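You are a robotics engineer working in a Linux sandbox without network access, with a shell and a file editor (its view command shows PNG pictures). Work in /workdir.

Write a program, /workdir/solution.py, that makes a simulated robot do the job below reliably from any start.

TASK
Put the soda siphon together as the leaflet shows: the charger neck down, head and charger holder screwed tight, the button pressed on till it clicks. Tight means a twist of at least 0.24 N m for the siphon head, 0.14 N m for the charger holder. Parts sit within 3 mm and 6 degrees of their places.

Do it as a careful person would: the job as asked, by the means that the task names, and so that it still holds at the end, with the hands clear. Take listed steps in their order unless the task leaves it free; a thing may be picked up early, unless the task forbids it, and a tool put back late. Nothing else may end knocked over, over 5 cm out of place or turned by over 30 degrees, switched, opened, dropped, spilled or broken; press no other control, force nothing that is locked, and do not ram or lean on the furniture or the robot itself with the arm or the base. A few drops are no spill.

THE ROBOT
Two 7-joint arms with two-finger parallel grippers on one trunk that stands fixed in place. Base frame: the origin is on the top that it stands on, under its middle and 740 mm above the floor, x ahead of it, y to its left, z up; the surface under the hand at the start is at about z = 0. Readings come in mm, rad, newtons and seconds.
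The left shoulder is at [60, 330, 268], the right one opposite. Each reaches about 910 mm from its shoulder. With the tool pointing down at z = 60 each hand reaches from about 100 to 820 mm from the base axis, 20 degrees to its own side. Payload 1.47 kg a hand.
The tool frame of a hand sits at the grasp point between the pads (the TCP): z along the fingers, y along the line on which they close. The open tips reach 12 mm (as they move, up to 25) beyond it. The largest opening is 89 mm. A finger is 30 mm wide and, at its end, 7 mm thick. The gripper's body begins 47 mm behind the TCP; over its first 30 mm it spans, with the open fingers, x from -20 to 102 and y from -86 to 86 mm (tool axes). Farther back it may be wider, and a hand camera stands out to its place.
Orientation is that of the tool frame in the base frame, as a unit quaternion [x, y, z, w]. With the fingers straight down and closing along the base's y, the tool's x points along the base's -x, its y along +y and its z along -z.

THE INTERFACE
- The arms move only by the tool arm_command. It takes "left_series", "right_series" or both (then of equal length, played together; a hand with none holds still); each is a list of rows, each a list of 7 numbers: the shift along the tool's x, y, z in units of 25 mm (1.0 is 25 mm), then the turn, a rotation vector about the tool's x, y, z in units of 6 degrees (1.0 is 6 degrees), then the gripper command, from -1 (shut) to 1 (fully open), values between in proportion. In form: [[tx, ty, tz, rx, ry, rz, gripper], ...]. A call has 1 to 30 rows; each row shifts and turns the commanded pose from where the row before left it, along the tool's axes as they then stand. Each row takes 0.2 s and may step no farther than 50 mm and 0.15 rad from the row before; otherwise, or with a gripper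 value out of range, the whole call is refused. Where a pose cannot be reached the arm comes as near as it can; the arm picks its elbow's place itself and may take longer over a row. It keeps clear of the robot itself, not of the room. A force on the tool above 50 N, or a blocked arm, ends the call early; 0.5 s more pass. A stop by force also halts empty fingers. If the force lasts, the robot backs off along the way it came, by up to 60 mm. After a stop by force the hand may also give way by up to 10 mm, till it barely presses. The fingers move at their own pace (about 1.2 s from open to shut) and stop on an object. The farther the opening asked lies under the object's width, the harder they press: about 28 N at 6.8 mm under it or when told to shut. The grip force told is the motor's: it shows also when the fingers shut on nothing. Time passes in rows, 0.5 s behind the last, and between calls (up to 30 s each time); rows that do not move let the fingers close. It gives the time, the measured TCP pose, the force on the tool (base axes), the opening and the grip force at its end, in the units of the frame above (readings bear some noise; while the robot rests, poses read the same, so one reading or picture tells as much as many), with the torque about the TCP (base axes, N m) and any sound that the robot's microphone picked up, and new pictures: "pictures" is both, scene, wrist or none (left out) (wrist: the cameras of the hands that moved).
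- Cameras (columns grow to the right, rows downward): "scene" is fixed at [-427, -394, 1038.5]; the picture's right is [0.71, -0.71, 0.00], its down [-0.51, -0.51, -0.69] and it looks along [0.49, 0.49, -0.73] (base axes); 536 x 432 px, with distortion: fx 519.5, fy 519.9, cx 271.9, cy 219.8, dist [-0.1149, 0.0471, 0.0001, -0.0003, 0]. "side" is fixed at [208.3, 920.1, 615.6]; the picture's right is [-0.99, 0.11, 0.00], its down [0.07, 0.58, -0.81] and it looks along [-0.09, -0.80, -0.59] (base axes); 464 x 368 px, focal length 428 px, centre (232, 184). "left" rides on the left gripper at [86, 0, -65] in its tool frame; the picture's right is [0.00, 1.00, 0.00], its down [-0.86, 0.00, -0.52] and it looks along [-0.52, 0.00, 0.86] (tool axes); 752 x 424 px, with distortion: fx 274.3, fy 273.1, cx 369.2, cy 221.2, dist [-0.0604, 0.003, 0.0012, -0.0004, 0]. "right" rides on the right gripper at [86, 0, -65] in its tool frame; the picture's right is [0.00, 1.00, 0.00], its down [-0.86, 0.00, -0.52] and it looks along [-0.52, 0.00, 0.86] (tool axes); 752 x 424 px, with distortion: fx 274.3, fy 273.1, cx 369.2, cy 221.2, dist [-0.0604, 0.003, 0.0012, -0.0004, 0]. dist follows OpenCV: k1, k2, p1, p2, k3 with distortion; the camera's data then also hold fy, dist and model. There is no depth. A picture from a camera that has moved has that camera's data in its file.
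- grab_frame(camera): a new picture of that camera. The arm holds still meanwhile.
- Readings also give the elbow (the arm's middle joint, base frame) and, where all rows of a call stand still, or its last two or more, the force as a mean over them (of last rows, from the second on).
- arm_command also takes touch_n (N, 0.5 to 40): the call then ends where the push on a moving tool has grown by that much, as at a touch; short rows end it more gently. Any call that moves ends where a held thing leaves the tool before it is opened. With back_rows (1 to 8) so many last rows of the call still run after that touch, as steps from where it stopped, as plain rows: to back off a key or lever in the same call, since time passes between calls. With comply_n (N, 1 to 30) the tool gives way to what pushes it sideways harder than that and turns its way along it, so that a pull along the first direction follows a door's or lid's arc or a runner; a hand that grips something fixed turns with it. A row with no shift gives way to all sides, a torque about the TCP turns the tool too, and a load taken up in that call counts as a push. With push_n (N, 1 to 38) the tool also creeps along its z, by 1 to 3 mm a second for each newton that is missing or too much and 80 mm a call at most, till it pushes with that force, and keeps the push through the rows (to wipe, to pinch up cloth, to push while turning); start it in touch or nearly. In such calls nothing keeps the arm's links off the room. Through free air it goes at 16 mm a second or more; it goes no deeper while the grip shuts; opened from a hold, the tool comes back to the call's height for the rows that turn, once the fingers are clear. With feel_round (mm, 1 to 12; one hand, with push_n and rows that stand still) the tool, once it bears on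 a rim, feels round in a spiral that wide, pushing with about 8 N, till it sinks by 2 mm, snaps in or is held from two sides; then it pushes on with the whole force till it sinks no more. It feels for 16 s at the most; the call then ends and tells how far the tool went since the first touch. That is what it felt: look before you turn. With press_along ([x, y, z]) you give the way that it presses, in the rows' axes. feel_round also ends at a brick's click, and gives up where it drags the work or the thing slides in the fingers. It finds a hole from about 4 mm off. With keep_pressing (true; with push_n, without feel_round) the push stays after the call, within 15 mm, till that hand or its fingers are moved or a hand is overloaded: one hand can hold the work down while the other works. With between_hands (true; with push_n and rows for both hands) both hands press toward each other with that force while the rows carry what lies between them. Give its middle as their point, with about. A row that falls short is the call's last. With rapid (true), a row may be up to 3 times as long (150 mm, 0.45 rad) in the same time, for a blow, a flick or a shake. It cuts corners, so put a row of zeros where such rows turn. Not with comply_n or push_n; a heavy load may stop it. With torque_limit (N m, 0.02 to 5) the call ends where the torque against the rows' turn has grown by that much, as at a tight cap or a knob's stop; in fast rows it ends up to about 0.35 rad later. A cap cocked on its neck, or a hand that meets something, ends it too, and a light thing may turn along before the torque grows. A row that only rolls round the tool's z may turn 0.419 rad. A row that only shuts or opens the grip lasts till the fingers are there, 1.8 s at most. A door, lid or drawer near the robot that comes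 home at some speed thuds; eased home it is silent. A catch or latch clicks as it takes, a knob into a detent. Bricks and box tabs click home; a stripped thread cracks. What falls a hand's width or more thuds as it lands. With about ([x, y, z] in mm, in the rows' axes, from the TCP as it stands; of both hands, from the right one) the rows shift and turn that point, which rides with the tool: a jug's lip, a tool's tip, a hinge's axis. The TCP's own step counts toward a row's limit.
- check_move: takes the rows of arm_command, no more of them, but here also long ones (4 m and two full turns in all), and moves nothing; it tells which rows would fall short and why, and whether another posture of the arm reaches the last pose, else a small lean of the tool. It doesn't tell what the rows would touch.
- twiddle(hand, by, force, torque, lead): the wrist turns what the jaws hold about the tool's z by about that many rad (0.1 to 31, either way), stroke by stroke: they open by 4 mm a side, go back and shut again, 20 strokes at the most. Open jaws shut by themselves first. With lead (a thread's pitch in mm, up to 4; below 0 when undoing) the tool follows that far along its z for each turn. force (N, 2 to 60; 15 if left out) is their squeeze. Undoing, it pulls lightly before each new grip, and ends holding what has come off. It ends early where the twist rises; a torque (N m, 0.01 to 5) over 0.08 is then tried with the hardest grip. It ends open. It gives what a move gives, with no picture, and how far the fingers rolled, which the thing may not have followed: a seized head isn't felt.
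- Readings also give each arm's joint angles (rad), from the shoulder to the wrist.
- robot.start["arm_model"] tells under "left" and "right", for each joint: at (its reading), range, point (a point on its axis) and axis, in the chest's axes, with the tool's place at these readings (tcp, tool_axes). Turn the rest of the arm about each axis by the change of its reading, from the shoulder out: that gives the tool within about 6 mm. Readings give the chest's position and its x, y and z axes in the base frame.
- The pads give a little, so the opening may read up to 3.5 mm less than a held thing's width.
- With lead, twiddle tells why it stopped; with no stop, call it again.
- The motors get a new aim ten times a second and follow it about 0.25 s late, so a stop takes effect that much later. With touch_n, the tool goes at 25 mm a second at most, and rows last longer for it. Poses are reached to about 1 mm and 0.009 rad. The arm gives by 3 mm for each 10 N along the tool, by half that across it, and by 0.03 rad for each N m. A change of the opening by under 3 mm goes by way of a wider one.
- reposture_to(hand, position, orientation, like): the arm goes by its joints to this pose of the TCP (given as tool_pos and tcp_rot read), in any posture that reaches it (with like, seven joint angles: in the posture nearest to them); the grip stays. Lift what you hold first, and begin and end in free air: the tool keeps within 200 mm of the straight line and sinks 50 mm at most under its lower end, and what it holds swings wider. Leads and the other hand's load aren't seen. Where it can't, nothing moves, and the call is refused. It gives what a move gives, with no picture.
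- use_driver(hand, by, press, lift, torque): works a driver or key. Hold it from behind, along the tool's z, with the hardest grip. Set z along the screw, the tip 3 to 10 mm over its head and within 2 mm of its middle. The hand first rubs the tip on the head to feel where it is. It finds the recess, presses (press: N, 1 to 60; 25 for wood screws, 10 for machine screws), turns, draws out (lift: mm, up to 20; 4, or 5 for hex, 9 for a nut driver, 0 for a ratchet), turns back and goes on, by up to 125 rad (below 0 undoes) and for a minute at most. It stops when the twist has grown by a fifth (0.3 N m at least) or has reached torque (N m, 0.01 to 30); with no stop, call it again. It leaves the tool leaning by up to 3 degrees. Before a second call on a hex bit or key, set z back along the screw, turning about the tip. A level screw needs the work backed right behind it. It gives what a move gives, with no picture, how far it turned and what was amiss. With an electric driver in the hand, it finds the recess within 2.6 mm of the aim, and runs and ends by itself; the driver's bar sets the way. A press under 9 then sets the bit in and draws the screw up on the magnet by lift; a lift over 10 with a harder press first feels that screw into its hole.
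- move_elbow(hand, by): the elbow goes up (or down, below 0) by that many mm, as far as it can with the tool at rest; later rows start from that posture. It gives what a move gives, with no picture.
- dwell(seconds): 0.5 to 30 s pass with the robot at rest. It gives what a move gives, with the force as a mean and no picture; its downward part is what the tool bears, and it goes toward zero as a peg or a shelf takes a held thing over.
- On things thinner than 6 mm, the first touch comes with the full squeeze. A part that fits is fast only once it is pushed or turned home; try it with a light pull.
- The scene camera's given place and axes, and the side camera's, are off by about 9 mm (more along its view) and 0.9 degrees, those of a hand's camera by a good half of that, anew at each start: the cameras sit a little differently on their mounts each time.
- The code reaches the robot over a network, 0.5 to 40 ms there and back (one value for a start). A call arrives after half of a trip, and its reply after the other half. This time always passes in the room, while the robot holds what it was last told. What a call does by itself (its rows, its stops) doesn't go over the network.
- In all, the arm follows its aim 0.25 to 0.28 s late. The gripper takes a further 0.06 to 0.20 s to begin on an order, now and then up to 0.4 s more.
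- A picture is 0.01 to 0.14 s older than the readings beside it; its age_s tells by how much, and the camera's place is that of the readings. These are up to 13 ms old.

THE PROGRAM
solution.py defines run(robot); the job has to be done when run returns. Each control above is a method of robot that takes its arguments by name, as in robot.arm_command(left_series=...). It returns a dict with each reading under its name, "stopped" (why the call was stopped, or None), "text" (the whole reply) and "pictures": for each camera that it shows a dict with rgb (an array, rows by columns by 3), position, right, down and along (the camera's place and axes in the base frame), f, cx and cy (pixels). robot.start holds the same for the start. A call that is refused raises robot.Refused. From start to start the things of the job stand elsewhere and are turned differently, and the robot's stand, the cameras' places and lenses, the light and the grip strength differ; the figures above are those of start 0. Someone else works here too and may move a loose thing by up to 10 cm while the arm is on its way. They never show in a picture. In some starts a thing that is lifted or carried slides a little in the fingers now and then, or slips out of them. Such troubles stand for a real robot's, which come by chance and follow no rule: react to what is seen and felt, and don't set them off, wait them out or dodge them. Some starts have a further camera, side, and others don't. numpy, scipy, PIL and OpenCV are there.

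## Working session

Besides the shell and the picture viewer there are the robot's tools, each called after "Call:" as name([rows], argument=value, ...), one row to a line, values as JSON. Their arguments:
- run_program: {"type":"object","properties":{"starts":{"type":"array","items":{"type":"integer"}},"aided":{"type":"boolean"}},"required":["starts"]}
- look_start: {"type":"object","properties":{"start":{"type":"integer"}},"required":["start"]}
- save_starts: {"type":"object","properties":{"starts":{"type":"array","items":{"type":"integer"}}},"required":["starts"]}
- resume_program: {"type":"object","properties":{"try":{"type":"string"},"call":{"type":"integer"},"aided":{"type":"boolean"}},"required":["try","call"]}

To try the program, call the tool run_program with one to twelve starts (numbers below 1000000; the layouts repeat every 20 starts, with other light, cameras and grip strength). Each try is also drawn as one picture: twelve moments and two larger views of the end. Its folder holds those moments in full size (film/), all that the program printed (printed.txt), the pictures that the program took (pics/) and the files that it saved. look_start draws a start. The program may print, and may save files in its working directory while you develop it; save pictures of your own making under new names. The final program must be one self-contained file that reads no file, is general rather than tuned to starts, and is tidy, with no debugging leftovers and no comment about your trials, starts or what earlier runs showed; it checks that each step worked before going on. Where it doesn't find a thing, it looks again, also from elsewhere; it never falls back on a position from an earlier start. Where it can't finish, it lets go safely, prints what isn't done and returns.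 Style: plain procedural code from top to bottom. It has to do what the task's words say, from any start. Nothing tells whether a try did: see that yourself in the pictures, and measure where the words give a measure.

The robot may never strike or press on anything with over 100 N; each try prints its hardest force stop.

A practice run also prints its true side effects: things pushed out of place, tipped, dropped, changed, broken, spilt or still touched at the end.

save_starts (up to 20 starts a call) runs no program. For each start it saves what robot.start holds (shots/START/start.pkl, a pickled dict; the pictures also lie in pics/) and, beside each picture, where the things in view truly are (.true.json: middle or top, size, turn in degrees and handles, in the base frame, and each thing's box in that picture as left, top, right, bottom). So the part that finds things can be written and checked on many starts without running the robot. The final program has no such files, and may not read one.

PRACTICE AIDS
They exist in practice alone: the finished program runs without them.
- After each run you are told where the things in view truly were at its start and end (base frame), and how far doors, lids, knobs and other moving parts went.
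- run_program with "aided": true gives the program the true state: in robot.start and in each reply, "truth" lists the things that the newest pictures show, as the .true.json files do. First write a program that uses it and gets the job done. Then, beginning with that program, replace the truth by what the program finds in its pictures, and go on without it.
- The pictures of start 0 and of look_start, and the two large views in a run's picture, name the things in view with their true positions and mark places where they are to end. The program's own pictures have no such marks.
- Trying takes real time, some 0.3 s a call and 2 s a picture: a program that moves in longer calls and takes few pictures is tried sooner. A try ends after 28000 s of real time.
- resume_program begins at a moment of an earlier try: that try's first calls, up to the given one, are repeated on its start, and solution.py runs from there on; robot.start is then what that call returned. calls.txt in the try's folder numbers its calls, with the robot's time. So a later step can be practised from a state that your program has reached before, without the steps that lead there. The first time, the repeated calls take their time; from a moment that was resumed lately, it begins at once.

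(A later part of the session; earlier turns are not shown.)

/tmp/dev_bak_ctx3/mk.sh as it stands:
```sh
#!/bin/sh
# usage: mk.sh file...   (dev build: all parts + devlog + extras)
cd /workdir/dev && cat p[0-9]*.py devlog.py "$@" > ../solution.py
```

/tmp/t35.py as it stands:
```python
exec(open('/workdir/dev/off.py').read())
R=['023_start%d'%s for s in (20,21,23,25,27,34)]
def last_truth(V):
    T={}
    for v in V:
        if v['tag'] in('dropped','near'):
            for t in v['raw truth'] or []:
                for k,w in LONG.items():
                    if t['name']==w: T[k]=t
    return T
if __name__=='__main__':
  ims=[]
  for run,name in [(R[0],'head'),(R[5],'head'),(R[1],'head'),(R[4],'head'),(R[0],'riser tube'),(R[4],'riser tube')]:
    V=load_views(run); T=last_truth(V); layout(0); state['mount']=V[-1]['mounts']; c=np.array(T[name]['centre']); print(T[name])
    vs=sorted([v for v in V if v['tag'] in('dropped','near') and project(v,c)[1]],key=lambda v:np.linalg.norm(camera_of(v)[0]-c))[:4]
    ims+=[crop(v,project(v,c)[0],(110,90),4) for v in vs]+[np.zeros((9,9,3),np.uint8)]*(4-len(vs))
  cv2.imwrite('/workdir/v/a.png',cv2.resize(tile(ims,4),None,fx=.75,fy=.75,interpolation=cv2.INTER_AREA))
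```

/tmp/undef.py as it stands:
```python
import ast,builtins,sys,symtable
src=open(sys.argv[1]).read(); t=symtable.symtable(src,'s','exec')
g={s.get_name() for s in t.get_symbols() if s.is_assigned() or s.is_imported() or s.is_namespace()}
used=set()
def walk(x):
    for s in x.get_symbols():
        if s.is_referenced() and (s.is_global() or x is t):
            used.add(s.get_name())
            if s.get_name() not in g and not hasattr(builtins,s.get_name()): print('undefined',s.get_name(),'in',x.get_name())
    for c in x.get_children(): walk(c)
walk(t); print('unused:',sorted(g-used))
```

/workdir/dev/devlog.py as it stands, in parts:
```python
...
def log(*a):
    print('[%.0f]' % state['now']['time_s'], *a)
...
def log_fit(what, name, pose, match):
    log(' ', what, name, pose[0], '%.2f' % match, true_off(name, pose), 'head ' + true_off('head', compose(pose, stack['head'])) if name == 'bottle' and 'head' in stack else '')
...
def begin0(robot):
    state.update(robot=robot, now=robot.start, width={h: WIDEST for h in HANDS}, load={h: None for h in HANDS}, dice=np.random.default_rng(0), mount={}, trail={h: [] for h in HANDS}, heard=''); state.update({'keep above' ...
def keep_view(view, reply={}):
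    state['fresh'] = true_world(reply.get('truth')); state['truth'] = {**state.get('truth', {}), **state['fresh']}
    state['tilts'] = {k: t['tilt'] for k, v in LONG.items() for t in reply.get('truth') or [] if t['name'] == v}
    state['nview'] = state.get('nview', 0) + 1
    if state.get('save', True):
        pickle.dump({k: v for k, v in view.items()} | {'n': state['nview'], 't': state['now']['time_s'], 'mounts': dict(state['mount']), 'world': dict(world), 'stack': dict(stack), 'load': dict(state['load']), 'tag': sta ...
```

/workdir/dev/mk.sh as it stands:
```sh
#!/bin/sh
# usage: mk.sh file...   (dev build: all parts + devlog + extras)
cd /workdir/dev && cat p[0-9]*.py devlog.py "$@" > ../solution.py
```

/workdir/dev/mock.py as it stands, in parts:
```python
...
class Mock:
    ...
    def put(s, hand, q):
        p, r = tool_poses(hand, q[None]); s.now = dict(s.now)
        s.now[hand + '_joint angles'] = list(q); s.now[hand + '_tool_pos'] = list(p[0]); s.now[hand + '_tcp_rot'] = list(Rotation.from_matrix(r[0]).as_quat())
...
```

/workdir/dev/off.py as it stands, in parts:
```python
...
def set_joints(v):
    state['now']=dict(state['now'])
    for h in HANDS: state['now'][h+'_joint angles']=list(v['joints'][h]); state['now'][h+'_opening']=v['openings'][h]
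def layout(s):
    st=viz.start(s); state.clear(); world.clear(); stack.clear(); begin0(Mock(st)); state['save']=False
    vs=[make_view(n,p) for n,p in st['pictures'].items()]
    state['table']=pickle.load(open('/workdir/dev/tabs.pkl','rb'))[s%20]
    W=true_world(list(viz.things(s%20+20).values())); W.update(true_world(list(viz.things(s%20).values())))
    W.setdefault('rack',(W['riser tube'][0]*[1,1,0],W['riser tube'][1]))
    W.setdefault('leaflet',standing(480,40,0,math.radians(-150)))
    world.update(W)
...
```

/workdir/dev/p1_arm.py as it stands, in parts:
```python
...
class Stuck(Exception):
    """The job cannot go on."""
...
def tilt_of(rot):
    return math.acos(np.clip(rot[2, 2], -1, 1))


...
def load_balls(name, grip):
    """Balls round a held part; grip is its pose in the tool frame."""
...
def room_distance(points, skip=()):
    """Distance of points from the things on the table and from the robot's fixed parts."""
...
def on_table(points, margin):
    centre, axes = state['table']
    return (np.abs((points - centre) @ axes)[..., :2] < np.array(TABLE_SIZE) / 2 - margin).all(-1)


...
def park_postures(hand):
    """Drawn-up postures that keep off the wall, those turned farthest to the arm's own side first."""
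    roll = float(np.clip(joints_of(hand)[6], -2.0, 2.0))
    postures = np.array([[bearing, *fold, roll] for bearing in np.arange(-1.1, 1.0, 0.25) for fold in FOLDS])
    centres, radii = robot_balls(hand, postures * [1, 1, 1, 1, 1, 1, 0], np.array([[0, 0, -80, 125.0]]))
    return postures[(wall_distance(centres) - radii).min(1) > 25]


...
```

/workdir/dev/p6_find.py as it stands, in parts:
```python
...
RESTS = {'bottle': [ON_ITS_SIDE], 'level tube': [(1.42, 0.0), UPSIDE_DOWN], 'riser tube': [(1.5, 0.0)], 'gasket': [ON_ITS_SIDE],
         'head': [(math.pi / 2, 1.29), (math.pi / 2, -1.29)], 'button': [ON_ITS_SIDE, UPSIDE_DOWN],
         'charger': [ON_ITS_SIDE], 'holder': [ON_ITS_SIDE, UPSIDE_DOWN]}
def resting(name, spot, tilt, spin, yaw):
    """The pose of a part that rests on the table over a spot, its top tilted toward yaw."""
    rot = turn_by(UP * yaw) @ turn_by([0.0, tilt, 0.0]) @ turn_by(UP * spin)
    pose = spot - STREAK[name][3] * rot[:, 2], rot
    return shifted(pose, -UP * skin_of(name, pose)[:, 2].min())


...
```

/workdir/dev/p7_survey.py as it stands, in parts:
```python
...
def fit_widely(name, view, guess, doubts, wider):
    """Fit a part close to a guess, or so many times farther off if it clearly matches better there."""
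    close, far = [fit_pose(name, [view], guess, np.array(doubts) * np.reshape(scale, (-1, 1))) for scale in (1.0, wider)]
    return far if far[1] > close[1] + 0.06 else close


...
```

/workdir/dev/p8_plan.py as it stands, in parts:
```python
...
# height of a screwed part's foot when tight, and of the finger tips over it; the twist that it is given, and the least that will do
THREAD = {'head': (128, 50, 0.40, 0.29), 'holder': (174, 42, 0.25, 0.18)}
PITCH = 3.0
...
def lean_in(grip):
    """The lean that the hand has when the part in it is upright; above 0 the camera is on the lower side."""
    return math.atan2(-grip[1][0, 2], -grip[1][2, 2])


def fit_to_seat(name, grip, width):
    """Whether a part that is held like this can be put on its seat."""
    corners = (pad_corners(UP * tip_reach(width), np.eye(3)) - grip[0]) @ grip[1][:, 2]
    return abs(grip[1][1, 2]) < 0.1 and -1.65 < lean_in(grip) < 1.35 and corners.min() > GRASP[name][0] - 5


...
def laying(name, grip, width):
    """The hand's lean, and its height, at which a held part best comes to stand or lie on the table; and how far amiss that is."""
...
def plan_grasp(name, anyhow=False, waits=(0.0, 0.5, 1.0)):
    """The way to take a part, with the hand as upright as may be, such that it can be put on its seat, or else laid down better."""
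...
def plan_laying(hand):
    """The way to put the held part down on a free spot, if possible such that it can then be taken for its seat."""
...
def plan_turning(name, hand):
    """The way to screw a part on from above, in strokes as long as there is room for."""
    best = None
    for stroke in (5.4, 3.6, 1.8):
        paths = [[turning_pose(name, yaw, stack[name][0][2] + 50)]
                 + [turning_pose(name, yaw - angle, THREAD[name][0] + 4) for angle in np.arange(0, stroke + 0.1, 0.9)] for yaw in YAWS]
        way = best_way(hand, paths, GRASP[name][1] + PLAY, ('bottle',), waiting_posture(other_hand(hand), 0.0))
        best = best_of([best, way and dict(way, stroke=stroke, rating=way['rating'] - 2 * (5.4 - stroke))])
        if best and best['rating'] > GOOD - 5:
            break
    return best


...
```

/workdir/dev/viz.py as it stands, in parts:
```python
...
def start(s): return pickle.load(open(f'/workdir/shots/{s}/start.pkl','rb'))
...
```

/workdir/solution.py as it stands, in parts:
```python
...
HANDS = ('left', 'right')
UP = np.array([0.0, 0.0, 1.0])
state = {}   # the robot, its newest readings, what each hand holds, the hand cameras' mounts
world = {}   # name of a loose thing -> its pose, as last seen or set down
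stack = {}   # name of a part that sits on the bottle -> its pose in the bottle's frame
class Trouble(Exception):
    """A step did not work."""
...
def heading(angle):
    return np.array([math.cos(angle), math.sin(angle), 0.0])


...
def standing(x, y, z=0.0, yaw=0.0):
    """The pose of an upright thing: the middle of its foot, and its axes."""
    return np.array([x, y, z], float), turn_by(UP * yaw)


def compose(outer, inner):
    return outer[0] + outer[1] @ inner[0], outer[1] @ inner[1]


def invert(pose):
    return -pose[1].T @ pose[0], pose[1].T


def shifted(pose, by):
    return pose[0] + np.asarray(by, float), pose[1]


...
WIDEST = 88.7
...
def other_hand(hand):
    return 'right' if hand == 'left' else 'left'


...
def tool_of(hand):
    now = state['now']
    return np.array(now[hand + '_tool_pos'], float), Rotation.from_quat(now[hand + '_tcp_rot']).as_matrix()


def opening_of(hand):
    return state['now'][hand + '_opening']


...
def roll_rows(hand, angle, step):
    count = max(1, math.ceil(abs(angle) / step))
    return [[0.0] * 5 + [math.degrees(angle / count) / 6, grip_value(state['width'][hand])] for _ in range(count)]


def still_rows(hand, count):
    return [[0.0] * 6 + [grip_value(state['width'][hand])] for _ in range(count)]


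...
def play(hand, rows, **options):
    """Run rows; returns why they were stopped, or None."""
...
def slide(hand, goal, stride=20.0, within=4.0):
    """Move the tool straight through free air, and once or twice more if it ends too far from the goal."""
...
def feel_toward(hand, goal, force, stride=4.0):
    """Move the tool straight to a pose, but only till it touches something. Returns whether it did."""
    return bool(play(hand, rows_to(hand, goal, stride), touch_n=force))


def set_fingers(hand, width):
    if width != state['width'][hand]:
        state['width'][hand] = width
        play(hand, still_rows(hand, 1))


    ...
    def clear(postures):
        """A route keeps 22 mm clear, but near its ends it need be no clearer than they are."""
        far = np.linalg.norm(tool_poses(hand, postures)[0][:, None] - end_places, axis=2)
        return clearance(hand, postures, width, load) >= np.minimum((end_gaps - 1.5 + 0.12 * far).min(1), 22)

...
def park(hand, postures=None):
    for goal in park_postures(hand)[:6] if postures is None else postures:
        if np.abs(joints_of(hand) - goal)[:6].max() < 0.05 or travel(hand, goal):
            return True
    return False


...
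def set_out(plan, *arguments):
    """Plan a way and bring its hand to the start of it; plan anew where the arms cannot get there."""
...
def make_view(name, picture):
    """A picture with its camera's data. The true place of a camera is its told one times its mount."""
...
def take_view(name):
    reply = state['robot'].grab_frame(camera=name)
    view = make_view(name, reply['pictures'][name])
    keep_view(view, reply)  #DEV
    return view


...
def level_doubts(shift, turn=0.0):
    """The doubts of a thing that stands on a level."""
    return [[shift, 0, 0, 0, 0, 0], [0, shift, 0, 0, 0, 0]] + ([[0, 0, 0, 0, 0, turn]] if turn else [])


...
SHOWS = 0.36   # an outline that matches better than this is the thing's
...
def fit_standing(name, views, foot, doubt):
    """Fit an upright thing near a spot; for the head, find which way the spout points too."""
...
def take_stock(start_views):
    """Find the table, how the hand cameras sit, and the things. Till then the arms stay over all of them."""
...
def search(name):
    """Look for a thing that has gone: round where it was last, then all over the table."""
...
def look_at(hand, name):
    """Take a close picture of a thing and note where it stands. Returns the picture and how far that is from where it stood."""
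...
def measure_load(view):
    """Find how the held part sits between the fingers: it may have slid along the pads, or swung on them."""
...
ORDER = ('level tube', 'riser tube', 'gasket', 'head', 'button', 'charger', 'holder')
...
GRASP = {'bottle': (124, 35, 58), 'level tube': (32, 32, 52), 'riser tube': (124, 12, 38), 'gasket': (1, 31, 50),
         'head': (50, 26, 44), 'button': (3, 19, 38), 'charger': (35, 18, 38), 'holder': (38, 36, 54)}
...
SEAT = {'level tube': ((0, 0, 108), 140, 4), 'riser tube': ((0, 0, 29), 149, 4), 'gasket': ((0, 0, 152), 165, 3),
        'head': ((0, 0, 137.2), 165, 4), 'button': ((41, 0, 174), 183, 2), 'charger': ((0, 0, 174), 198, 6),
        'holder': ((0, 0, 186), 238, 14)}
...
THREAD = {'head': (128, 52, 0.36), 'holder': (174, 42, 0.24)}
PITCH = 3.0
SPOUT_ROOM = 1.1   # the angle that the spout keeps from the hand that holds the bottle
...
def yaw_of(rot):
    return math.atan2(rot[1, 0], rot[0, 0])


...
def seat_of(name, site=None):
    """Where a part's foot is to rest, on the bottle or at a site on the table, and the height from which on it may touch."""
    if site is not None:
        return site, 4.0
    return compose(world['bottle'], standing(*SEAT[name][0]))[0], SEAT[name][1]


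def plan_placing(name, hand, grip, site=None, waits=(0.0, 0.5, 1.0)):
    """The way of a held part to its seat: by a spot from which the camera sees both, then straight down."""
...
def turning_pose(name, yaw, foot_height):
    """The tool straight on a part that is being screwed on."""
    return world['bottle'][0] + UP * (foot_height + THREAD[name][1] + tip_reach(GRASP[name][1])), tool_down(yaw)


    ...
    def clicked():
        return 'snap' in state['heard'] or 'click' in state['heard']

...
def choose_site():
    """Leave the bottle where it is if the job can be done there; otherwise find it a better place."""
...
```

```bash
cd /workdir/dev; cat > p9_job.py <<'E'


# ---------------------------------------------------------------- taking and placing

def holding(name):
    return next((hand for hand in HANDS if state['load'][hand] and state['load'][hand][0] == name), None)


def close_on(hand, name, width):
    """Shut the fingers, and check by their opening that they have the part."""
    wide = state['width'][hand]
    set_fingers(hand, 0.0)
    log('  shut on', name, opening_of(hand), state['now'][hand + '_gripper_force'], np.array(state['now'][hand + '_ft_force']))  #DEV
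    if abs(opening_of(hand) - width) > 4.5:
        set_fingers(hand, wide)
        raise Trouble(f'the fingers missed the {name}')


def draw_back(hand):
    """Lead a hand out the way it came in."""
    poses, state['way back'][hand] = state['way back'][hand], []
    for pose in reversed(poses):
        slide(hand, pose, 12.0)


def fetch(name):
    """Take a part, with a last look from close by, and lift it clear."""
    way = set_out(plan_fetching, name)
    hand, before = way['hand'], world[name]
    move = look_at(hand, name)[1]
    if tilt_of(before[1]) < 0.1:
        move = world[name][0] - before[0], np.eye(3)
    path = [compose(move, pose) for pose in way['path']]
    state['way back'][hand] = path[:1]
    slide(hand, path[1], within=1.5)
    for k in range(2, len(path)):
        state['way back'][hand] = path[:k]
        if feel_toward(hand, path[k], 5.0) and np.linalg.norm(tool_of(hand)[0] - path[-1][0]) > 2:
            raise Trouble(f'the fingers touched something by the {name}')
    close_on(hand, name, way['part'])
    planned, real = [compose(invert(tool), world[name]) for tool in (path[-1], tool_of(hand))]
    state['load'][hand] = name, (real[0] * [1, 0, 1] + planned[0] * [0, 1, 0], real[1])
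    del world[name]
    draw_back(hand)


def load_pose(hand):
    return compose(tool_of(hand), state['load'][hand][1])


def carrying(hand, spot, height):
    """The tool's pose with the held part upright at a height over a spot, turned no more than needed."""
    return compose(standing(*spot[:2], height, yaw_of(load_pose(hand)[1])), invert(state['load'][hand][1]))


def heard(*sounds):
    return any(sound in state['heard'] for sound in sounds)


def lower(hand, name):
    """Lower the held part till it bears on its seat. Where it lands on a rim, try again a little aside."""
    foot, touch = seat_of(name)
    goes_over = {'gasket': 'riser tube', 'head': 'gasket'}.get(name)
    entry = compose(world['bottle'], stack[goes_over])[0] if goes_over else foot
    first = state['dice'].uniform(0, 2 * math.pi)
    for k, radius in enumerate((0.0, 1.3, 1.5, 1.8, 2.3, 2.8)):
        aside = radius * heading(first + 2.4 * k)
        slide(hand, carrying(hand, entry + aside, touch + 5), within=0.5)
        state['heard'] = ''
        if not (feel_toward(hand, carrying(hand, foot + 0.5 * aside, foot[2] - 1.5), 3.0, 2.0 if name == 'button' else 3.5)
                or feel_toward(hand, shifted(tool_of(hand), -6 * UP), 2.0, 1.0)):
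            raise Trouble(f'there is nothing under the {name}')
        short = load_pose(hand)[0][2] - foot[2]
        log('  lowered', name, 'short %.1f' % short, 'aside', (load_pose(hand)[0] - foot)[:2], np.array(state['now'][hand + '_ft_force']), state['heard'])  #DEV
        if press_on(hand) if name == 'button' else name == 'bottle' or short < SEAT[name][2]:
            return
        slide(hand, shifted(tool_of(hand), UP * (touch + 5 - load_pose(hand)[0][2])), 10.0)
    raise Trouble(f'the {name} does not go in')


def press_on(hand):
    """Press the button down, gently enough not to tip the bottle. Returns whether it clicked."""
    if not heard('snap', 'click') and load_pose(hand)[0][2] < SEAT['button'][1] - 3:
        feel_toward(hand, shifted(tool_of(hand), -5 * UP), 7.0, 1.0)
    return heard('snap', 'click')


def let_go(hand):
    """Open the fingers; returns the pose that the part had."""
    pose = load_pose(hand)
    state['last seen'][state['load'][hand][0]], state['load'][hand] = pose[0], None
    set_fingers(hand, min(opening_of(hand) + PLAY, WIDEST))
    return pose


def lay_down(hand):
    """Put the held part down on a free spot."""
    way = set_out(plan_laying, hand)
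    state['way back'][hand] = way['path'][:1]
    slide(hand, way['path'][1])
    feel_toward(hand, shifted(way['path'][2], -UP), 2.0, 2.0)
    let_go(hand)
    draw_back(hand)


def move_bottle(hand):
    """Stand the held bottle on its site."""
    way = set_out(plan_placing, 'bottle', hand, state['load'][hand][1])
    measure_load(take_view(hand))
    state['way back'][hand] = way['path'][1:2]
    slide(hand, way['path'][1])
    lower(hand, 'bottle')
    place, rot = let_go(hand)
    world['bottle'], state['site'] = standing(*place[:2], 0.0, yaw_of(rot)), None
    state['way back'][hand] = [shifted(tool_of(hand), 60 * UP)]
    draw_back(hand)


def put_on(hand):
    """Put the held part on its seat, let go, and see that it sits there."""
    name = state['load'][hand][0]
    way = set_out(plan_placing, name, hand, state['load'][hand][1])
    before = world['bottle'][0]
    measure_load(look_at(hand, 'bottle')[0])
    if not fit_to_seat(name, state['load'][hand][1], opening_of(hand)):
        raise Trouble(f'the {name} sits badly in the fingers')
    path = [shifted(pose, world['bottle'][0] - before) for pose in way['path']]
    state['way back'][hand] = path[:2]
    slide(hand, path[1])
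    lower(hand, name)
    rot = let_go(hand)[1]
    if name == 'head':
        world['bottle'] = standing(*world['bottle'][0], yaw_of(rot))
    stack[name] = standing(*SEAT[name][0])
    draw_back(hand)
    confirm(name, look_at(hand, 'bottle')[0])
    if name == 'button' and heard('pop'):
        world[name] = compose(world['bottle'], stack.pop(name))
        raise Trouble('the button came off again')
    print(f'The {name} is in place.')


# ---------------------------------------------------------------- checking the siphon

def look_down_on_bottle():
    hand = set_out(plan_looking)['hand']
    return look_at(hand, 'bottle')[0]


def measure_seated(name, view):
    """Where a part's foot is in the bottle's frame, if it shows at or over its seat; otherwise None."""
    noted = stack.pop(name)
    doubts = level_doubts(1.0) + [[0, 0, 3.0, 0, 0, 0]]
    pose, match = fit_widely(name, view, compose(world['bottle'], noted), doubts, [2.0, 2.0, 4.0])
    log_fit('seated', name, pose, match)  #DEV
    stack[name] = noted
    return compose(invert(world['bottle']), pose)[0] if match > 0.3 else None


def is_seated(name, foot):
    """Whether a part with its foot here sits on its seat, or on its thread."""
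    lowest, highest = THREAD.get(name, SEAT[name][0][2:])[0], SEAT[name][0][2]
    return foot is not None and np.linalg.norm((foot - SEAT[name][0])[:2]) < 4 and lowest - 6 < foot[2] < highest + 4


def confirm(name, view=None):
    """See that a part sits on its seat, if need be with a second look. One that does not is taken off the stack."""
    foot = view and measure_seated(name, view)
    if not is_seated(name, foot):
        foot = measure_seated(name, look_down_on_bottle())
    if not is_seated(name, foot):
        rot = stack.pop(name)[1]
        if foot is not None:
            world[name] = compose(world['bottle'], (foot, rot))
        raise Trouble(f'the {name} is not on its seat')
    if name in ('riser tube', 'gasket'):
        stack[name] = standing(*foot[:2], SEAT[name][0][2])
    return foot


def recover(name):
    """Find a thing that has gone. A part that was lost over the bottle may have fallen into place."""
    spot = state['last seen'][name]
    if name not in ('bottle', 'button') and spot[2] > 20 and np.linalg.norm((spot - world['bottle'][0])[:2]) < 20:
        for hand in HANDS:
            park(hand)
        state['last seen'][name], stack[name] = spot * [1, 1, 0], standing(*SEAT[name][0])
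        confirm(name)
    else:
        search(name)
    if name == 'bottle' and 'head' not in stack:
        choose_site()


# ---------------------------------------------------------------- screwing

def grip_for_turning(hand, name, yaw):
    slide(hand, turning_pose(name, yaw, stack[name][0][2] + 2), 10.0, within=1.2)
    close_on(hand, name, GRASP[name][1])


def turn(hand, name, angle, step, **options):
    """Roll the gripped part on by an angle, or till the twist rises. Returns how far it went, and whether it was stopped."""
    before = yaw_of(tool_of(hand)[1])
    stopped = play(hand, roll_rows(hand, angle, step) + still_rows(hand, 3 * (step < 0.05)), **options)
    place, rot = tool_of(hand)
    if opening_of(hand) < GRASP[name][1] - 6 or np.linalg.norm((place - world['bottle'][0])[:2]) > 8:
        raise Trouble(f'the fingers lost the {name}')
    world['bottle'] = place * [1, 1, 0], world['bottle'][1]
    turned = (before - yaw_of(rot) + 0.3) % (2 * math.pi) - 0.3
    log('  turned %.2f of %.2f' % (turned, angle), 'z %.1f' % place[2], np.array(state['now'][hand + '_ft_force']), 'T', state['now'][hand + '_wrist_torque'][2])  #DEV
    return turned, bool(stopped)


def ease_off(hand, name):
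    """Take the push off, then open the fingers."""
    push = max(state['now'][hand + '_ft_force'][2], 0.0)
    play(hand, [[0.0, 0.0, -0.4 * push / 25, 0.0, 0.0, 0.0, -1.0]])
    set_fingers(hand, GRASP[name][1] + PLAY - 4)


def roll_back(hand, name, yaw, angle):
    """Roll the open fingers back, clear of what is under them."""
    slide(hand, turning_pose(name, yaw - angle, stack[name][0][2] + 2), within=2.0)
    if play(hand, roll_rows(hand, -angle, 0.35)):
        raise Trouble(f'the {hand} hand was stopped on its way')


def look_from_above(hand, name, yaw):
    """Rise off a part that is being turned, and find anew where the siphon stands, where its spout points and how high the part is."""
    slide(hand, turning_pose(name, yaw, stack[name][0][2] + 55))
    set_fingers(hand, GRASP[name][1] + PLAY + 16)
    view = take_view(hand)
    pose, match = fit_standing('bottle', [view], world['bottle'][0], 3.0)
    log_fit('above', 'bottle', pose, match)  #DEV
    if match < SHOWS:
        state['last seen']['bottle'] = world.pop('bottle')[0]
        raise Trouble('the bottle is not where it was')
    world['bottle'] = pose
    foot = measure_seated(name, view)
    if not is_seated(name, foot):
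        confirm(name)
        raise Trouble(f'the {name} did not show well')
    stack[name] = standing(0, 0, np.clip(foot[2], THREAD[name][0], SEAT[name][0][2]))
    set_fingers(hand, GRASP[name][1] + PLAY - 4)


def run_down(hand, name, yaw, stroke):
    """Screw a part down, stroke by stroke, till it sits. A light push keeps the bottle from turning along."""
    seat = THREAD[name][0]
    to_go = (stack[name][0][2] - seat) / PITCH * 2 * math.pi
    for _ in range(round(1.5 * to_go / stroke) + 3):
        grip_for_turning(hand, name, yaw)
        play(hand, still_rows(hand, 3), push_n=11)
        turned, stopped = turn(hand, name, stroke, 0.25, push_n=11, torque_limit=0.11)
        to_go -= 0.9 * turned
        stack[name] = standing(0, 0, seat + max(to_go, 0) * PITCH / (2 * math.pi))
        ease_off(hand, name)
        roll_back(hand, name, yaw, turned)
        if to_go < (5 if stopped else -5):
            return


def spin_spout_from(hand, name, yaw, side, stroke):
    """Turn the whole siphon on the table till a hand that comes from a side has room under the spout."""
    for _ in range(3):
        past = (side - yaw_of(world['bottle'][1])) % (2 * math.pi)
        if SPOUT_ROOM < past < 2 * math.pi - SPOUT_ROOM - 0.7:
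            return
        grip_for_turning(hand, name, yaw)
        turned = turn(hand, name, min((2.4 - past) % (2 * math.pi), stroke), 0.2)[0]
        ease_off(hand, name)
        roll_back(hand, name, yaw, turned)
        look_from_above(hand, name, yaw)


def hold_bottle(hand, beside):
    way = set_out(plan_hold, hand, beside, yaw_of(world['bottle'][1]))
    state['way back'][hand] = way['path'][:1]
    slide(hand, way['path'][1], within=1.5)
    state['way back'][hand] = way['path'][:2]
    if feel_toward(hand, way['path'][2], 6.0, 5.0):
        raise Trouble('the fingers touched something by the bottle')
    close_on(hand, 'bottle', 59.5)


def tighten(hand, name, push):
    """Turn the part on in small steps till the wrist reads the twist that it is to have. Returns the twist that it bore."""
    wanted, twists = THREAD[name][2], []
    play(hand, still_rows(hand, 5), push_n=push)
    for _ in range(24):
        step = 0.0 if twists and twists[-1] > wanted - 0.02 else 0.05
        turn(hand, name, step, 0.025, push_n=push)
        twists.append(state['now'][hand + '_wrist_torque'][2])
        if len(twists) > 2 and np.mean(twists[-3:]) > wanted - 0.03:
            break
    return max(np.convolve(twists, np.ones(3) / 3))


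def screw_tight(name):
    """Screw a part down and tighten it, with the other hand on the bottle or else pressing it hard on the table."""
    way = set_out(plan_screwing, name)
    hand, helper, yaw = way['hand'], other_hand(way['hand']), yaw_of(-way['path'][0][1])
    state['way back'][hand] = way['path'][:1]
    look_from_above(hand, name, yaw)
    for _ in range(3):
        run_down(hand, name, yaw, way['stroke'])
        look_from_above(hand, name, yaw)
        if stack[name][0][2] < THREAD[name][0] + 2.5:
            break
    else:
        raise Trouble(f'the {name} does not screw down')
    stack[name] = standing(0, 0, THREAD[name][0])
    if way['hold']:
        spin_spout_from(hand, name, yaw, yaw_of(way['hold']['path'][-1][1]), way['stroke'])
        hold_bottle(helper, way['postures'][1])
        look_from_above(hand, name, yaw)
    grip_for_turning(hand, name, yaw)
    twist = tighten(hand, name, {'head': 25, 'holder': 6}[name] if way['hold'] else {'head': 36, 'holder': 20}[name])
    ease_off(hand, name)
    slide(hand, shifted(tool_of(hand), 45 * UP))
    set_fingers(helper, WIDEST)
    draw_back(helper)
    look_from_above(hand, name, yaw)
    state['way back'][hand] = []
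    if twist < THREAD[name][3]:
        raise Trouble(f'the {name} did not come tight')
    stack[name] = standing(0, 0, THREAD[name][0])
    state['tight'].append(name)
    print(f'The {name} is screwed on with {twist:.2f} N m.')


# ---------------------------------------------------------------- the job

def is_done(name):
    return name in stack and (name not in THREAD or name in state['tight'])


def do_next_step(name):
    """Do what is due next for a part, or first for the bottle if that is not standing where it should."""
    if holding('bottle') or 'bottle' not in world or tilt_of(world['bottle'][1]) > 0.1 or state['site'] is not None:
        name = 'bottle'
    hand = holding(name)
    if name in stack:
        screw_tight(name)
    elif not hand:
        (fetch if name in world else recover)(name)
    elif not (fit_to_seat(*state['load'][hand], opening_of(hand)) and (state['tried'] or plan_placing(name, hand, state['load'][hand][1]))):
        lay_down(hand)
    else:
        (move_bottle if name == 'bottle' else put_on)(hand)


def get_clear():
    """After a trouble: open the empty hands and lead both out the way they came in."""
    for hand in HANDS:
        try:
            if state['load'][hand] is None and state['width'][hand] == 0:
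                push = np.clip(state['now'][hand + '_ft_force'][2], 0, 40)
                slide(hand, shifted(tool_of(hand), 0.4 * push * UP))
                set_fingers(hand, min(max(opening_of(hand), 26) + PLAY, WIDEST))
            draw_back(hand)
        except Trouble as trouble:
            print(f'While drawing back, {trouble}.')


def assemble(name):
    """Work on a part, step by step and through troubles, till it is done."""
    for _ in range(30):
        if is_done(name):
            return
        try:
            do_next_step(name)
            state['tried'].clear()
        except Trouble as trouble:
            print(f'Trouble: {trouble}.')
            log('^')  #DEV
            get_clear()
    raise Stuck(f'too much went wrong with the {name}')


def check_button():
    """See that the button is still on after the turning, and press it on again if not."""
    try:
        confirm('button')
    except Trouble as trouble:
        print(f'Trouble: {trouble}.')
        assemble('button')


def finish():
    """Put down what is still held, and draw both arms up."""
    for hand in HANDS:
        try:
            if state['load'][hand]:
                lay_down(hand)
            park(hand)
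        except Trouble as trouble:
            print(f'At the end, {trouble}.')


def run(robot):
    for known in (state, world, stack):
        known.clear()
    state.update({'robot': robot, 'now': robot.start, 'dice': np.random.default_rng(0), 'mount': {}, 'heard': '',
                  'width': dict.fromkeys(HANDS, WIDEST), 'load': dict.fromkeys(HANDS), 'last seen': {}, 'tried': [], 'tight': [],
                  'trail': {hand: [] for hand in HANDS}, 'way back': {hand: [] for hand in HANDS}})
    views = [make_view(name, picture) for name, picture in robot.start['pictures'].items()]
    [keep_view(view, robot.start) for view in views]  #DEV
    try:
        take_stock(views)
        choose_site()
        for name in ORDER:
            assemble(name)
        check_button()
        print('The siphon is assembled.')
    except Stuck as reason:
        print(f'Stopped, because {reason}. Not done: ' + ', '.join(name for name in ORDER if not is_done(name)) + '.')
    finish()
E
sed -i "s/'tried': \[\],/'tried': [], 'tight': [], 'site': None,/" devlog.py; sh mk.sh; python /tmp/undef.py ../solution.py; grep -h "turned 0.0[0-9] of 0.05" ../runs/022_start20/printed.txt | head -30 | cut -c1-80; cat mock.py
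```

```text
unused: ['begin0', 'dump', 'run', 'show', 'time']
[342]   turned 0.05 of 0.05 z 205.4 [-6.3  1.4 18.4] T 0.11 q [-0.54 -0.73  0.75
[344]   turned 0.05 of 0.05 z 204.7 [-5.4  1.7 18.5] T 0.14 q [-0.52 -0.73  0.75
[346]   turned 0.04 of 0.05 z 204.7 [-4.1  1.7 18.7] T 0.16 q [-0.52 -0.72  0.74
[347]   turned 0.05 of 0.05 z 204.6 [-5.1  2.6 17.3] T 0.27 q [-0.5  -0.71  0.73
[349]   turned 0.05 of 0.05 z 204.5 [-4.1  0.5 18.1] T 0.31 q [-0.49 -0.7   0.72
[350]   turned 0.05 of 0.05 z 204.3 [-4.4  2.3 16.9] T 0.33 q [-0.48 -0.7   0.71
[352]   turned 0.05 of 0.05 z 204.2 [-4.7  2.2 17.1] T 0.32 q [-0.47 -0.69  0.7 
[353]   turned 0.04 of 0.05 z 203.2 [-4.   2.2 18.5] T 0.3 q [-0.46 -0.69  0.7  
[355]   turned 0.05 of 0.05 z 202.5 [-4.7  1.4 17.9] T 0.26 q [-0.45 -0.68  0.69
[356]   turned 0.06 of 0.05 z 201.4 [-3.1  1.1 16.7] T 0.23 q [-0.44 -0.67  0.68
[358]   turned 0.05 of 0.05 z 200.7 [-3.6  0.1 17.2] T 0.18 q [-0.43 -0.66  0.68
[359]   turned 0.05 of 0.05 z 199.7 [-4.   0.6 17.7] T 0.12 q [-0.41 -0.66  0.67
[361]   turned 0.05 of 0.05 z 199.2 [-4.2  0.4 18. ] T 0.22 q [-0.4  -0.65  0.66
[362]   turned 0.05 of 0.05 z 199.2 [-2.6 -1.1 17.9] T 0.31 q [-0.39 -0.65  0.65
[592]   turned 0.04 of 0.05 z 241.2 [-2.2  1.5  6.6] T 0.21 q [-0.56 -0.75  0.71
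[594]   turned 0.05 of 0.05 z 241.2 [-1.7  0.7  5.7] T 0.23 q [-0.54 -0.74  0.7 
[596]   turned 0.05 of 0.05 z 241.2 [-0.5  1.2  6.2] T 0.27 q [-0.53 -0.74  0.69
# kinematic stand-in for the robot (dev only)
import copy
class Mock:
    class Refused(Exception): pass
    def __init__(s, start):
        s.start = start; s.now = {k: v for k, v in start.items() if k != 'pictures'}; s.now['stopped'] = None; s.now['text'] = ''; s.n = 0; s.hook = None
    def put(s, hand, q):
        p, r = tool_poses(hand, q[None]); s.now = dict(s.now)
        s.now[hand + '_joint angles'] = list(q); s.now[hand + '_tool_pos'] = list(p[0]); s.now[hand + '_tcp_rot'] = list(Rotation.from_matrix(r[0]).as_quat())
    def reposture_to(s, hand, position, orientation, like):
        d = np.abs(np.array(like) - s.now[hand + '_joint angles']).max(); s.put(hand, np.array(like)); s.now['time_s'] += 1 + d; s.n += 1; return s.now
    def grab_frame(s, camera):
        return {'pictures': {camera: s.start['pictures'][camera]}}
```

```bash
cd /workdir/dev; grep -h "Tz" ../runs/022_start20/printed.txt | grep -i "torque\|twist" | head -3 | cut -c1-200; python - <<'E'
s=open('p9_job.py').read()
s=s.replace('''def grip_for_turning(hand, name, yaw):
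    slide(hand, turning_pose(name, yaw, stack[name][0][2] + 2), 10.0, within=1.2)''','''def grip_for_turning(hand, name, yaw, higher=5.0):
    slide(hand, turning_pose(name, yaw, stack[name][0][2] + higher), 10.0, within=1.2)''')
s=s.replace("turning_pose(name, yaw - angle, stack[name][0][2] + 2)","turning_pose(name, yaw - angle, stack[name][0][2] + 5)")
s=s.replace("""    grip_for_turning(hand, name, yaw)
    twist = tighten""","""    grip_for_turning(hand, name, yaw, 0.0)
    twist = tighten""")
s=s.replace("stack[name][0][2] + 55))","stack[name][0][2] + 60))")
open('p9_job.py','w').write(s)
s=open('p8_plan.py').read()
s=s.replace("THREAD = {'head': (128, 50, 0.40, 0.29), 'holder': (174, 42, 0.25, 0.18)}","THREAD = {'head': (128, 47.5, 0.40, 0.29), 'holder': (174, 38, 0.25, 0.18)}")
s=s.replace("turning_pose(name, yaw, stack[name][0][2] + 50)]","turning_pose(name, yaw, stack[name][0][2] + 55)]").replace("THREAD[name][0] + 4) for angle","THREAD[name][0] + 8) for angle")
open('p8_plan.py','w').write(s)
E
cat > /tmp/t47.py <<'E'
import sys; sys.path.insert(0,'/workdir/dev')
exec(open('/workdir/dev/off.py').read())
log=lambda *a:None
rng=np.random.default_rng(int(sys.argv[1])); t00=time.time()
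while time.time()-t00<float(sys.argv[2]):
    s=int(rng.integers(20)); layout(s); k=int(rng.integers(7)); name=ORDER[k]
    if s==19 or any(n not in world for n in ORDER): continue
    for h in HANDS: state['robot'].put(h,park_postures(h)[0]); state['now']=state['robot'].now
    for n in ORDER[:k]: del world[n]; stack[n]=standing(*SEAT[n][0])
    o=world.pop(name)[0]
    for _ in range(100):
        spot=(o+rng.uniform(0,1)*(world['bottle'][0]-o))*[1,1,0]+np.r_[rng.normal(size=2)*55,0]
        rest=RESTS[name][rng.integers(len(RESTS[name]))]
        if name=='gasket' and rng.uniform()<.8: rest=(0.,0.)
        pose=resting(name,spot,*rest,rng.uniform(0,6.3)); b=load_balls(name,pose)
        gap=(room_distance(b[:,:3])-b[:,3]).min()
        if gap>0 and on_table(spot,20): break
    world[name]=pose; t0=time.time(); way=plan_grasp(name); kind='direct'
    if not way: way=plan_grasp(name,True); kind='ANYHOW'
    t1=time.time(); extra=''
    if way:
        grip=compose(invert(way['path'][-1]),pose); h=way['hand']
        extra='%s r%.0f w%.0f world %.2f rel %.2f'%(h[0],way['rating'],way['part'],lean_in((0,way['path'][-1][1].T)),lean_in(grip))
        if kind=='ANYHOW':
            del world[name]; state['load'][h]=name,grip; state['now']=dict(state['now']); state['now'][h+'_opening']=way['part']
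            w=plan_laying(h); extra+=' laying %s -> %s tilt %.2f %.0fs'%(np.round(laying(name,grip,way['part']),2),w and round(w['rating']),tilt_of(compose(w['path'][-1],grip)[1]) if w else 9,time.time()-t1)
    print(s,name[:5],'t%.1f'%rest[0],spot[:2].round(),'gap %.0f'%gap,kind if way else 'NONE',extra,'%.0fs'%(t1-t0),flush=True)
E
(python /tmp/t47.py 1 280 > /tmp/o1 2>&1 & python /tmp/t47.py 2 280 > /tmp/o2 2>&1; wait); cat /tmp/o1 /tmp/o2 | sort -k2,2 | cut -c1-170
```

```text
[308]   call left [356.7 227.7 204.1] F [-0.1  0.8  0.9] Tz 0.01 w 25.4 28.4 stopped in row 18 (left hand): the torque grew by the amount asked; the commanded pose is  
[558]   call left [359.  228.3 240.5] F [-1.1  0.6  1. ] Tz -0.01 w 35.8 27.5 stopped in row 17 (left hand): the torque grew by the amount asked; the commanded pose is  
10 butto t1.6 [ 179. -102.] gap 35 direct l r28 w19 world 0.25 rel -1.32 1s
10 butto t3.1 [  79. -192.] gap 60 ANYHOW l r17 w19 world -1.05 rel 2.09 laying [ 0.52  0.25 29.43] -> 35 tilt 1.84 3s 14s
15 butto t3.1 [291. 153.] gap 0 NONE  40s
11 charg t1.6 [ 66. 483.] gap 56 ANYHOW l r25 w64 world -0.80 rel -0.33 laying [ 0.2   0.   22.26] -> 31 tilt 1.57 4s 6s
15 charg t1.6 [234. 136.] gap 34 ANYHOW r r23 w64 world 0.25 rel -0.66 laying [ 0.2   0.   23.75] -> 36 tilt 1.57 4s 6s
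15 charg t1.6 [263. 221.] gap 48 ANYHOW l r20 w17 world -1.05 rel -2.62 laying [ 0.35 -0.95 30.67] -> 32 tilt 1.67 3s 5s
15 charg t1.6 [272. 225.] gap 30 NONE  12s
16 charg t1.6 [171. -18.] gap 88 ANYHOW l r25 w64 world 0.50 rel 1.51 laying [ 0.2   0.   23.75] -> 36 tilt 1.57 4s 7s
16 charg t1.6 [207.  67.] gap 128 direct r r35 w17 world -0.25 rel 1.32 2s
3 charg t1.6 [ 36. 108.] gap 33 direct r r32 w17 world -0.00 rel -1.57 1s
8 charg t1.6 [ 153. -181.] gap 55 direct l r25 w17 world -0.50 rel 1.07 1s
9 charg t1.6 [315. 359.] gap 26 direct l r31 w17 world 0.25 rel -1.32 1s
15 gaske t1.6 [277. 108.] gap 27 ANYHOW l r25 w6 world -0.80 rel -1.41 laying [ 0.2   0.   32.49] -> 36 tilt 1.57 4s 6s
18 gaske t0.0 [ 254. -433.] gap 56 direct r r15 w31 world -0.00 rel -0.00 1s
0 head t1.6 [247. 207.] gap 20 direct r r33 w26 world -0.25 rel 1.32 2s
1 head t1.6 [ 287. -492.] gap 19 direct r r34 w26 world 0.50 rel -1.07 2s
11 head t1.6 [38. 81.] gap 8 direct r r18 w26 world -0.00 rel -1.57 2s
15 head t1.6 [ -93. -189.] gap 90 direct r r35 w26 world 0.50 rel -1.07 2s
6 head t1.6 [ -33. -132.] gap 55 direct r r21 w26 world -0.80 rel 0.77 2s
9 head t1.6 [275. 209.] gap 36 ANYHOW l r25 w71 world -0.80 rel -0.88 laying [ 0.2   0.   34.33] -> 30 tilt 1.57 5s 28s
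10 holde t1.6 [ 185. -334.] gap 33 direct l r20 w36 world -0.00 rel -1.57 2s
15 holde t3.1 [207.  84.] gap 96 ANYHOW l r23 w36 world -1.05 rel 2.09 laying [ 0.29  0.45 31.18] -> 32 tilt 1.64 4s 129s
8 holde t1.6 [ 207. -222.] gap 36 ANYHOW r r1 w72 world -1.05 rel -0.10 laying [ 0.2   0.   25.71] -> 25 tilt 1.57 4s 21s
8 holde t3.1 [ 175. -282.] gap 41 ANYHOW r r20 w36 world 0.80 rel -2.34 laying [ 0.31 -0.7  29.67] -> 21 tilt 1.64 4s 136s
9 holde t1.6 [141. 180.] gap 75 ANYHOW r r25 w72 world 0.50 rel 1.56 laying [ 0.2   0.   25.71] -> 31 tilt 1.57 5s 26s
16 level t3.1 [193. -79.] gap 30 ANYHOW l r19 w24 world -1.05 rel 2.09 laying [ 0.45  0.45 30.45] -> 33 tilt 1.64 5s 35s
9 level t1.4 [338. 336.] gap 30 direct l r31 w33 world -0.25 rel 1.17 2s
12 riser t1.5 [425. 295.] gap 67 direct l r32 w12 world -0.00 rel -1.50 1s
13 riser t1.5 [321. 538.] gap 38 direct l r34 w12 world 0.25 rel -1.25 1s
14 riser t1.5 [ 205. -102.] gap 22 direct r r33 w12 world 0.25 rel -1.25 1s
16 riser t1.5 [212.  81.] gap 44 ANYHOW l r25 w9 world -0.00 rel -1.50 laying [ 0.2   0.   26.93] -> 36 tilt 1.50 3s 10s
5 riser t1.5 [ 171. -176.] gap 27 ANYHOW l r21 w9 world -0.25 rel 1.25 laying [ 0.21 -0.25 29.58] -> 35 tilt 1.50 4s 7s
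6 riser t1.5 [312. 376.] gap 5 ANYHOW l r25 w9 world -0.25 rel -1.75 laying [ 0.21 -0.25 29.34] -> 36 tilt 1.50 5s 9s
9 riser t1.5 [399. 243.] gap 1 ANYHOW l r25 w9 world -0.00 rel -1.50 laying [ 0.2   0.   26.93] -> 36 tilt 1.50 4s 7s
```

```bash
cd /workdir/dev; sed -i "s/twists.append(state\['now'\]\[hand + '_wrist_torque'\]\[2\])/twists.append(abs(state['now'][hand + '_wrist_torque'][2]))/" p9_job.py; sh mk.sh; python /tmp/undef.py ../solution.py
```

```text
unused: ['begin0', 'dump', 'run', 'show', 'time']
```

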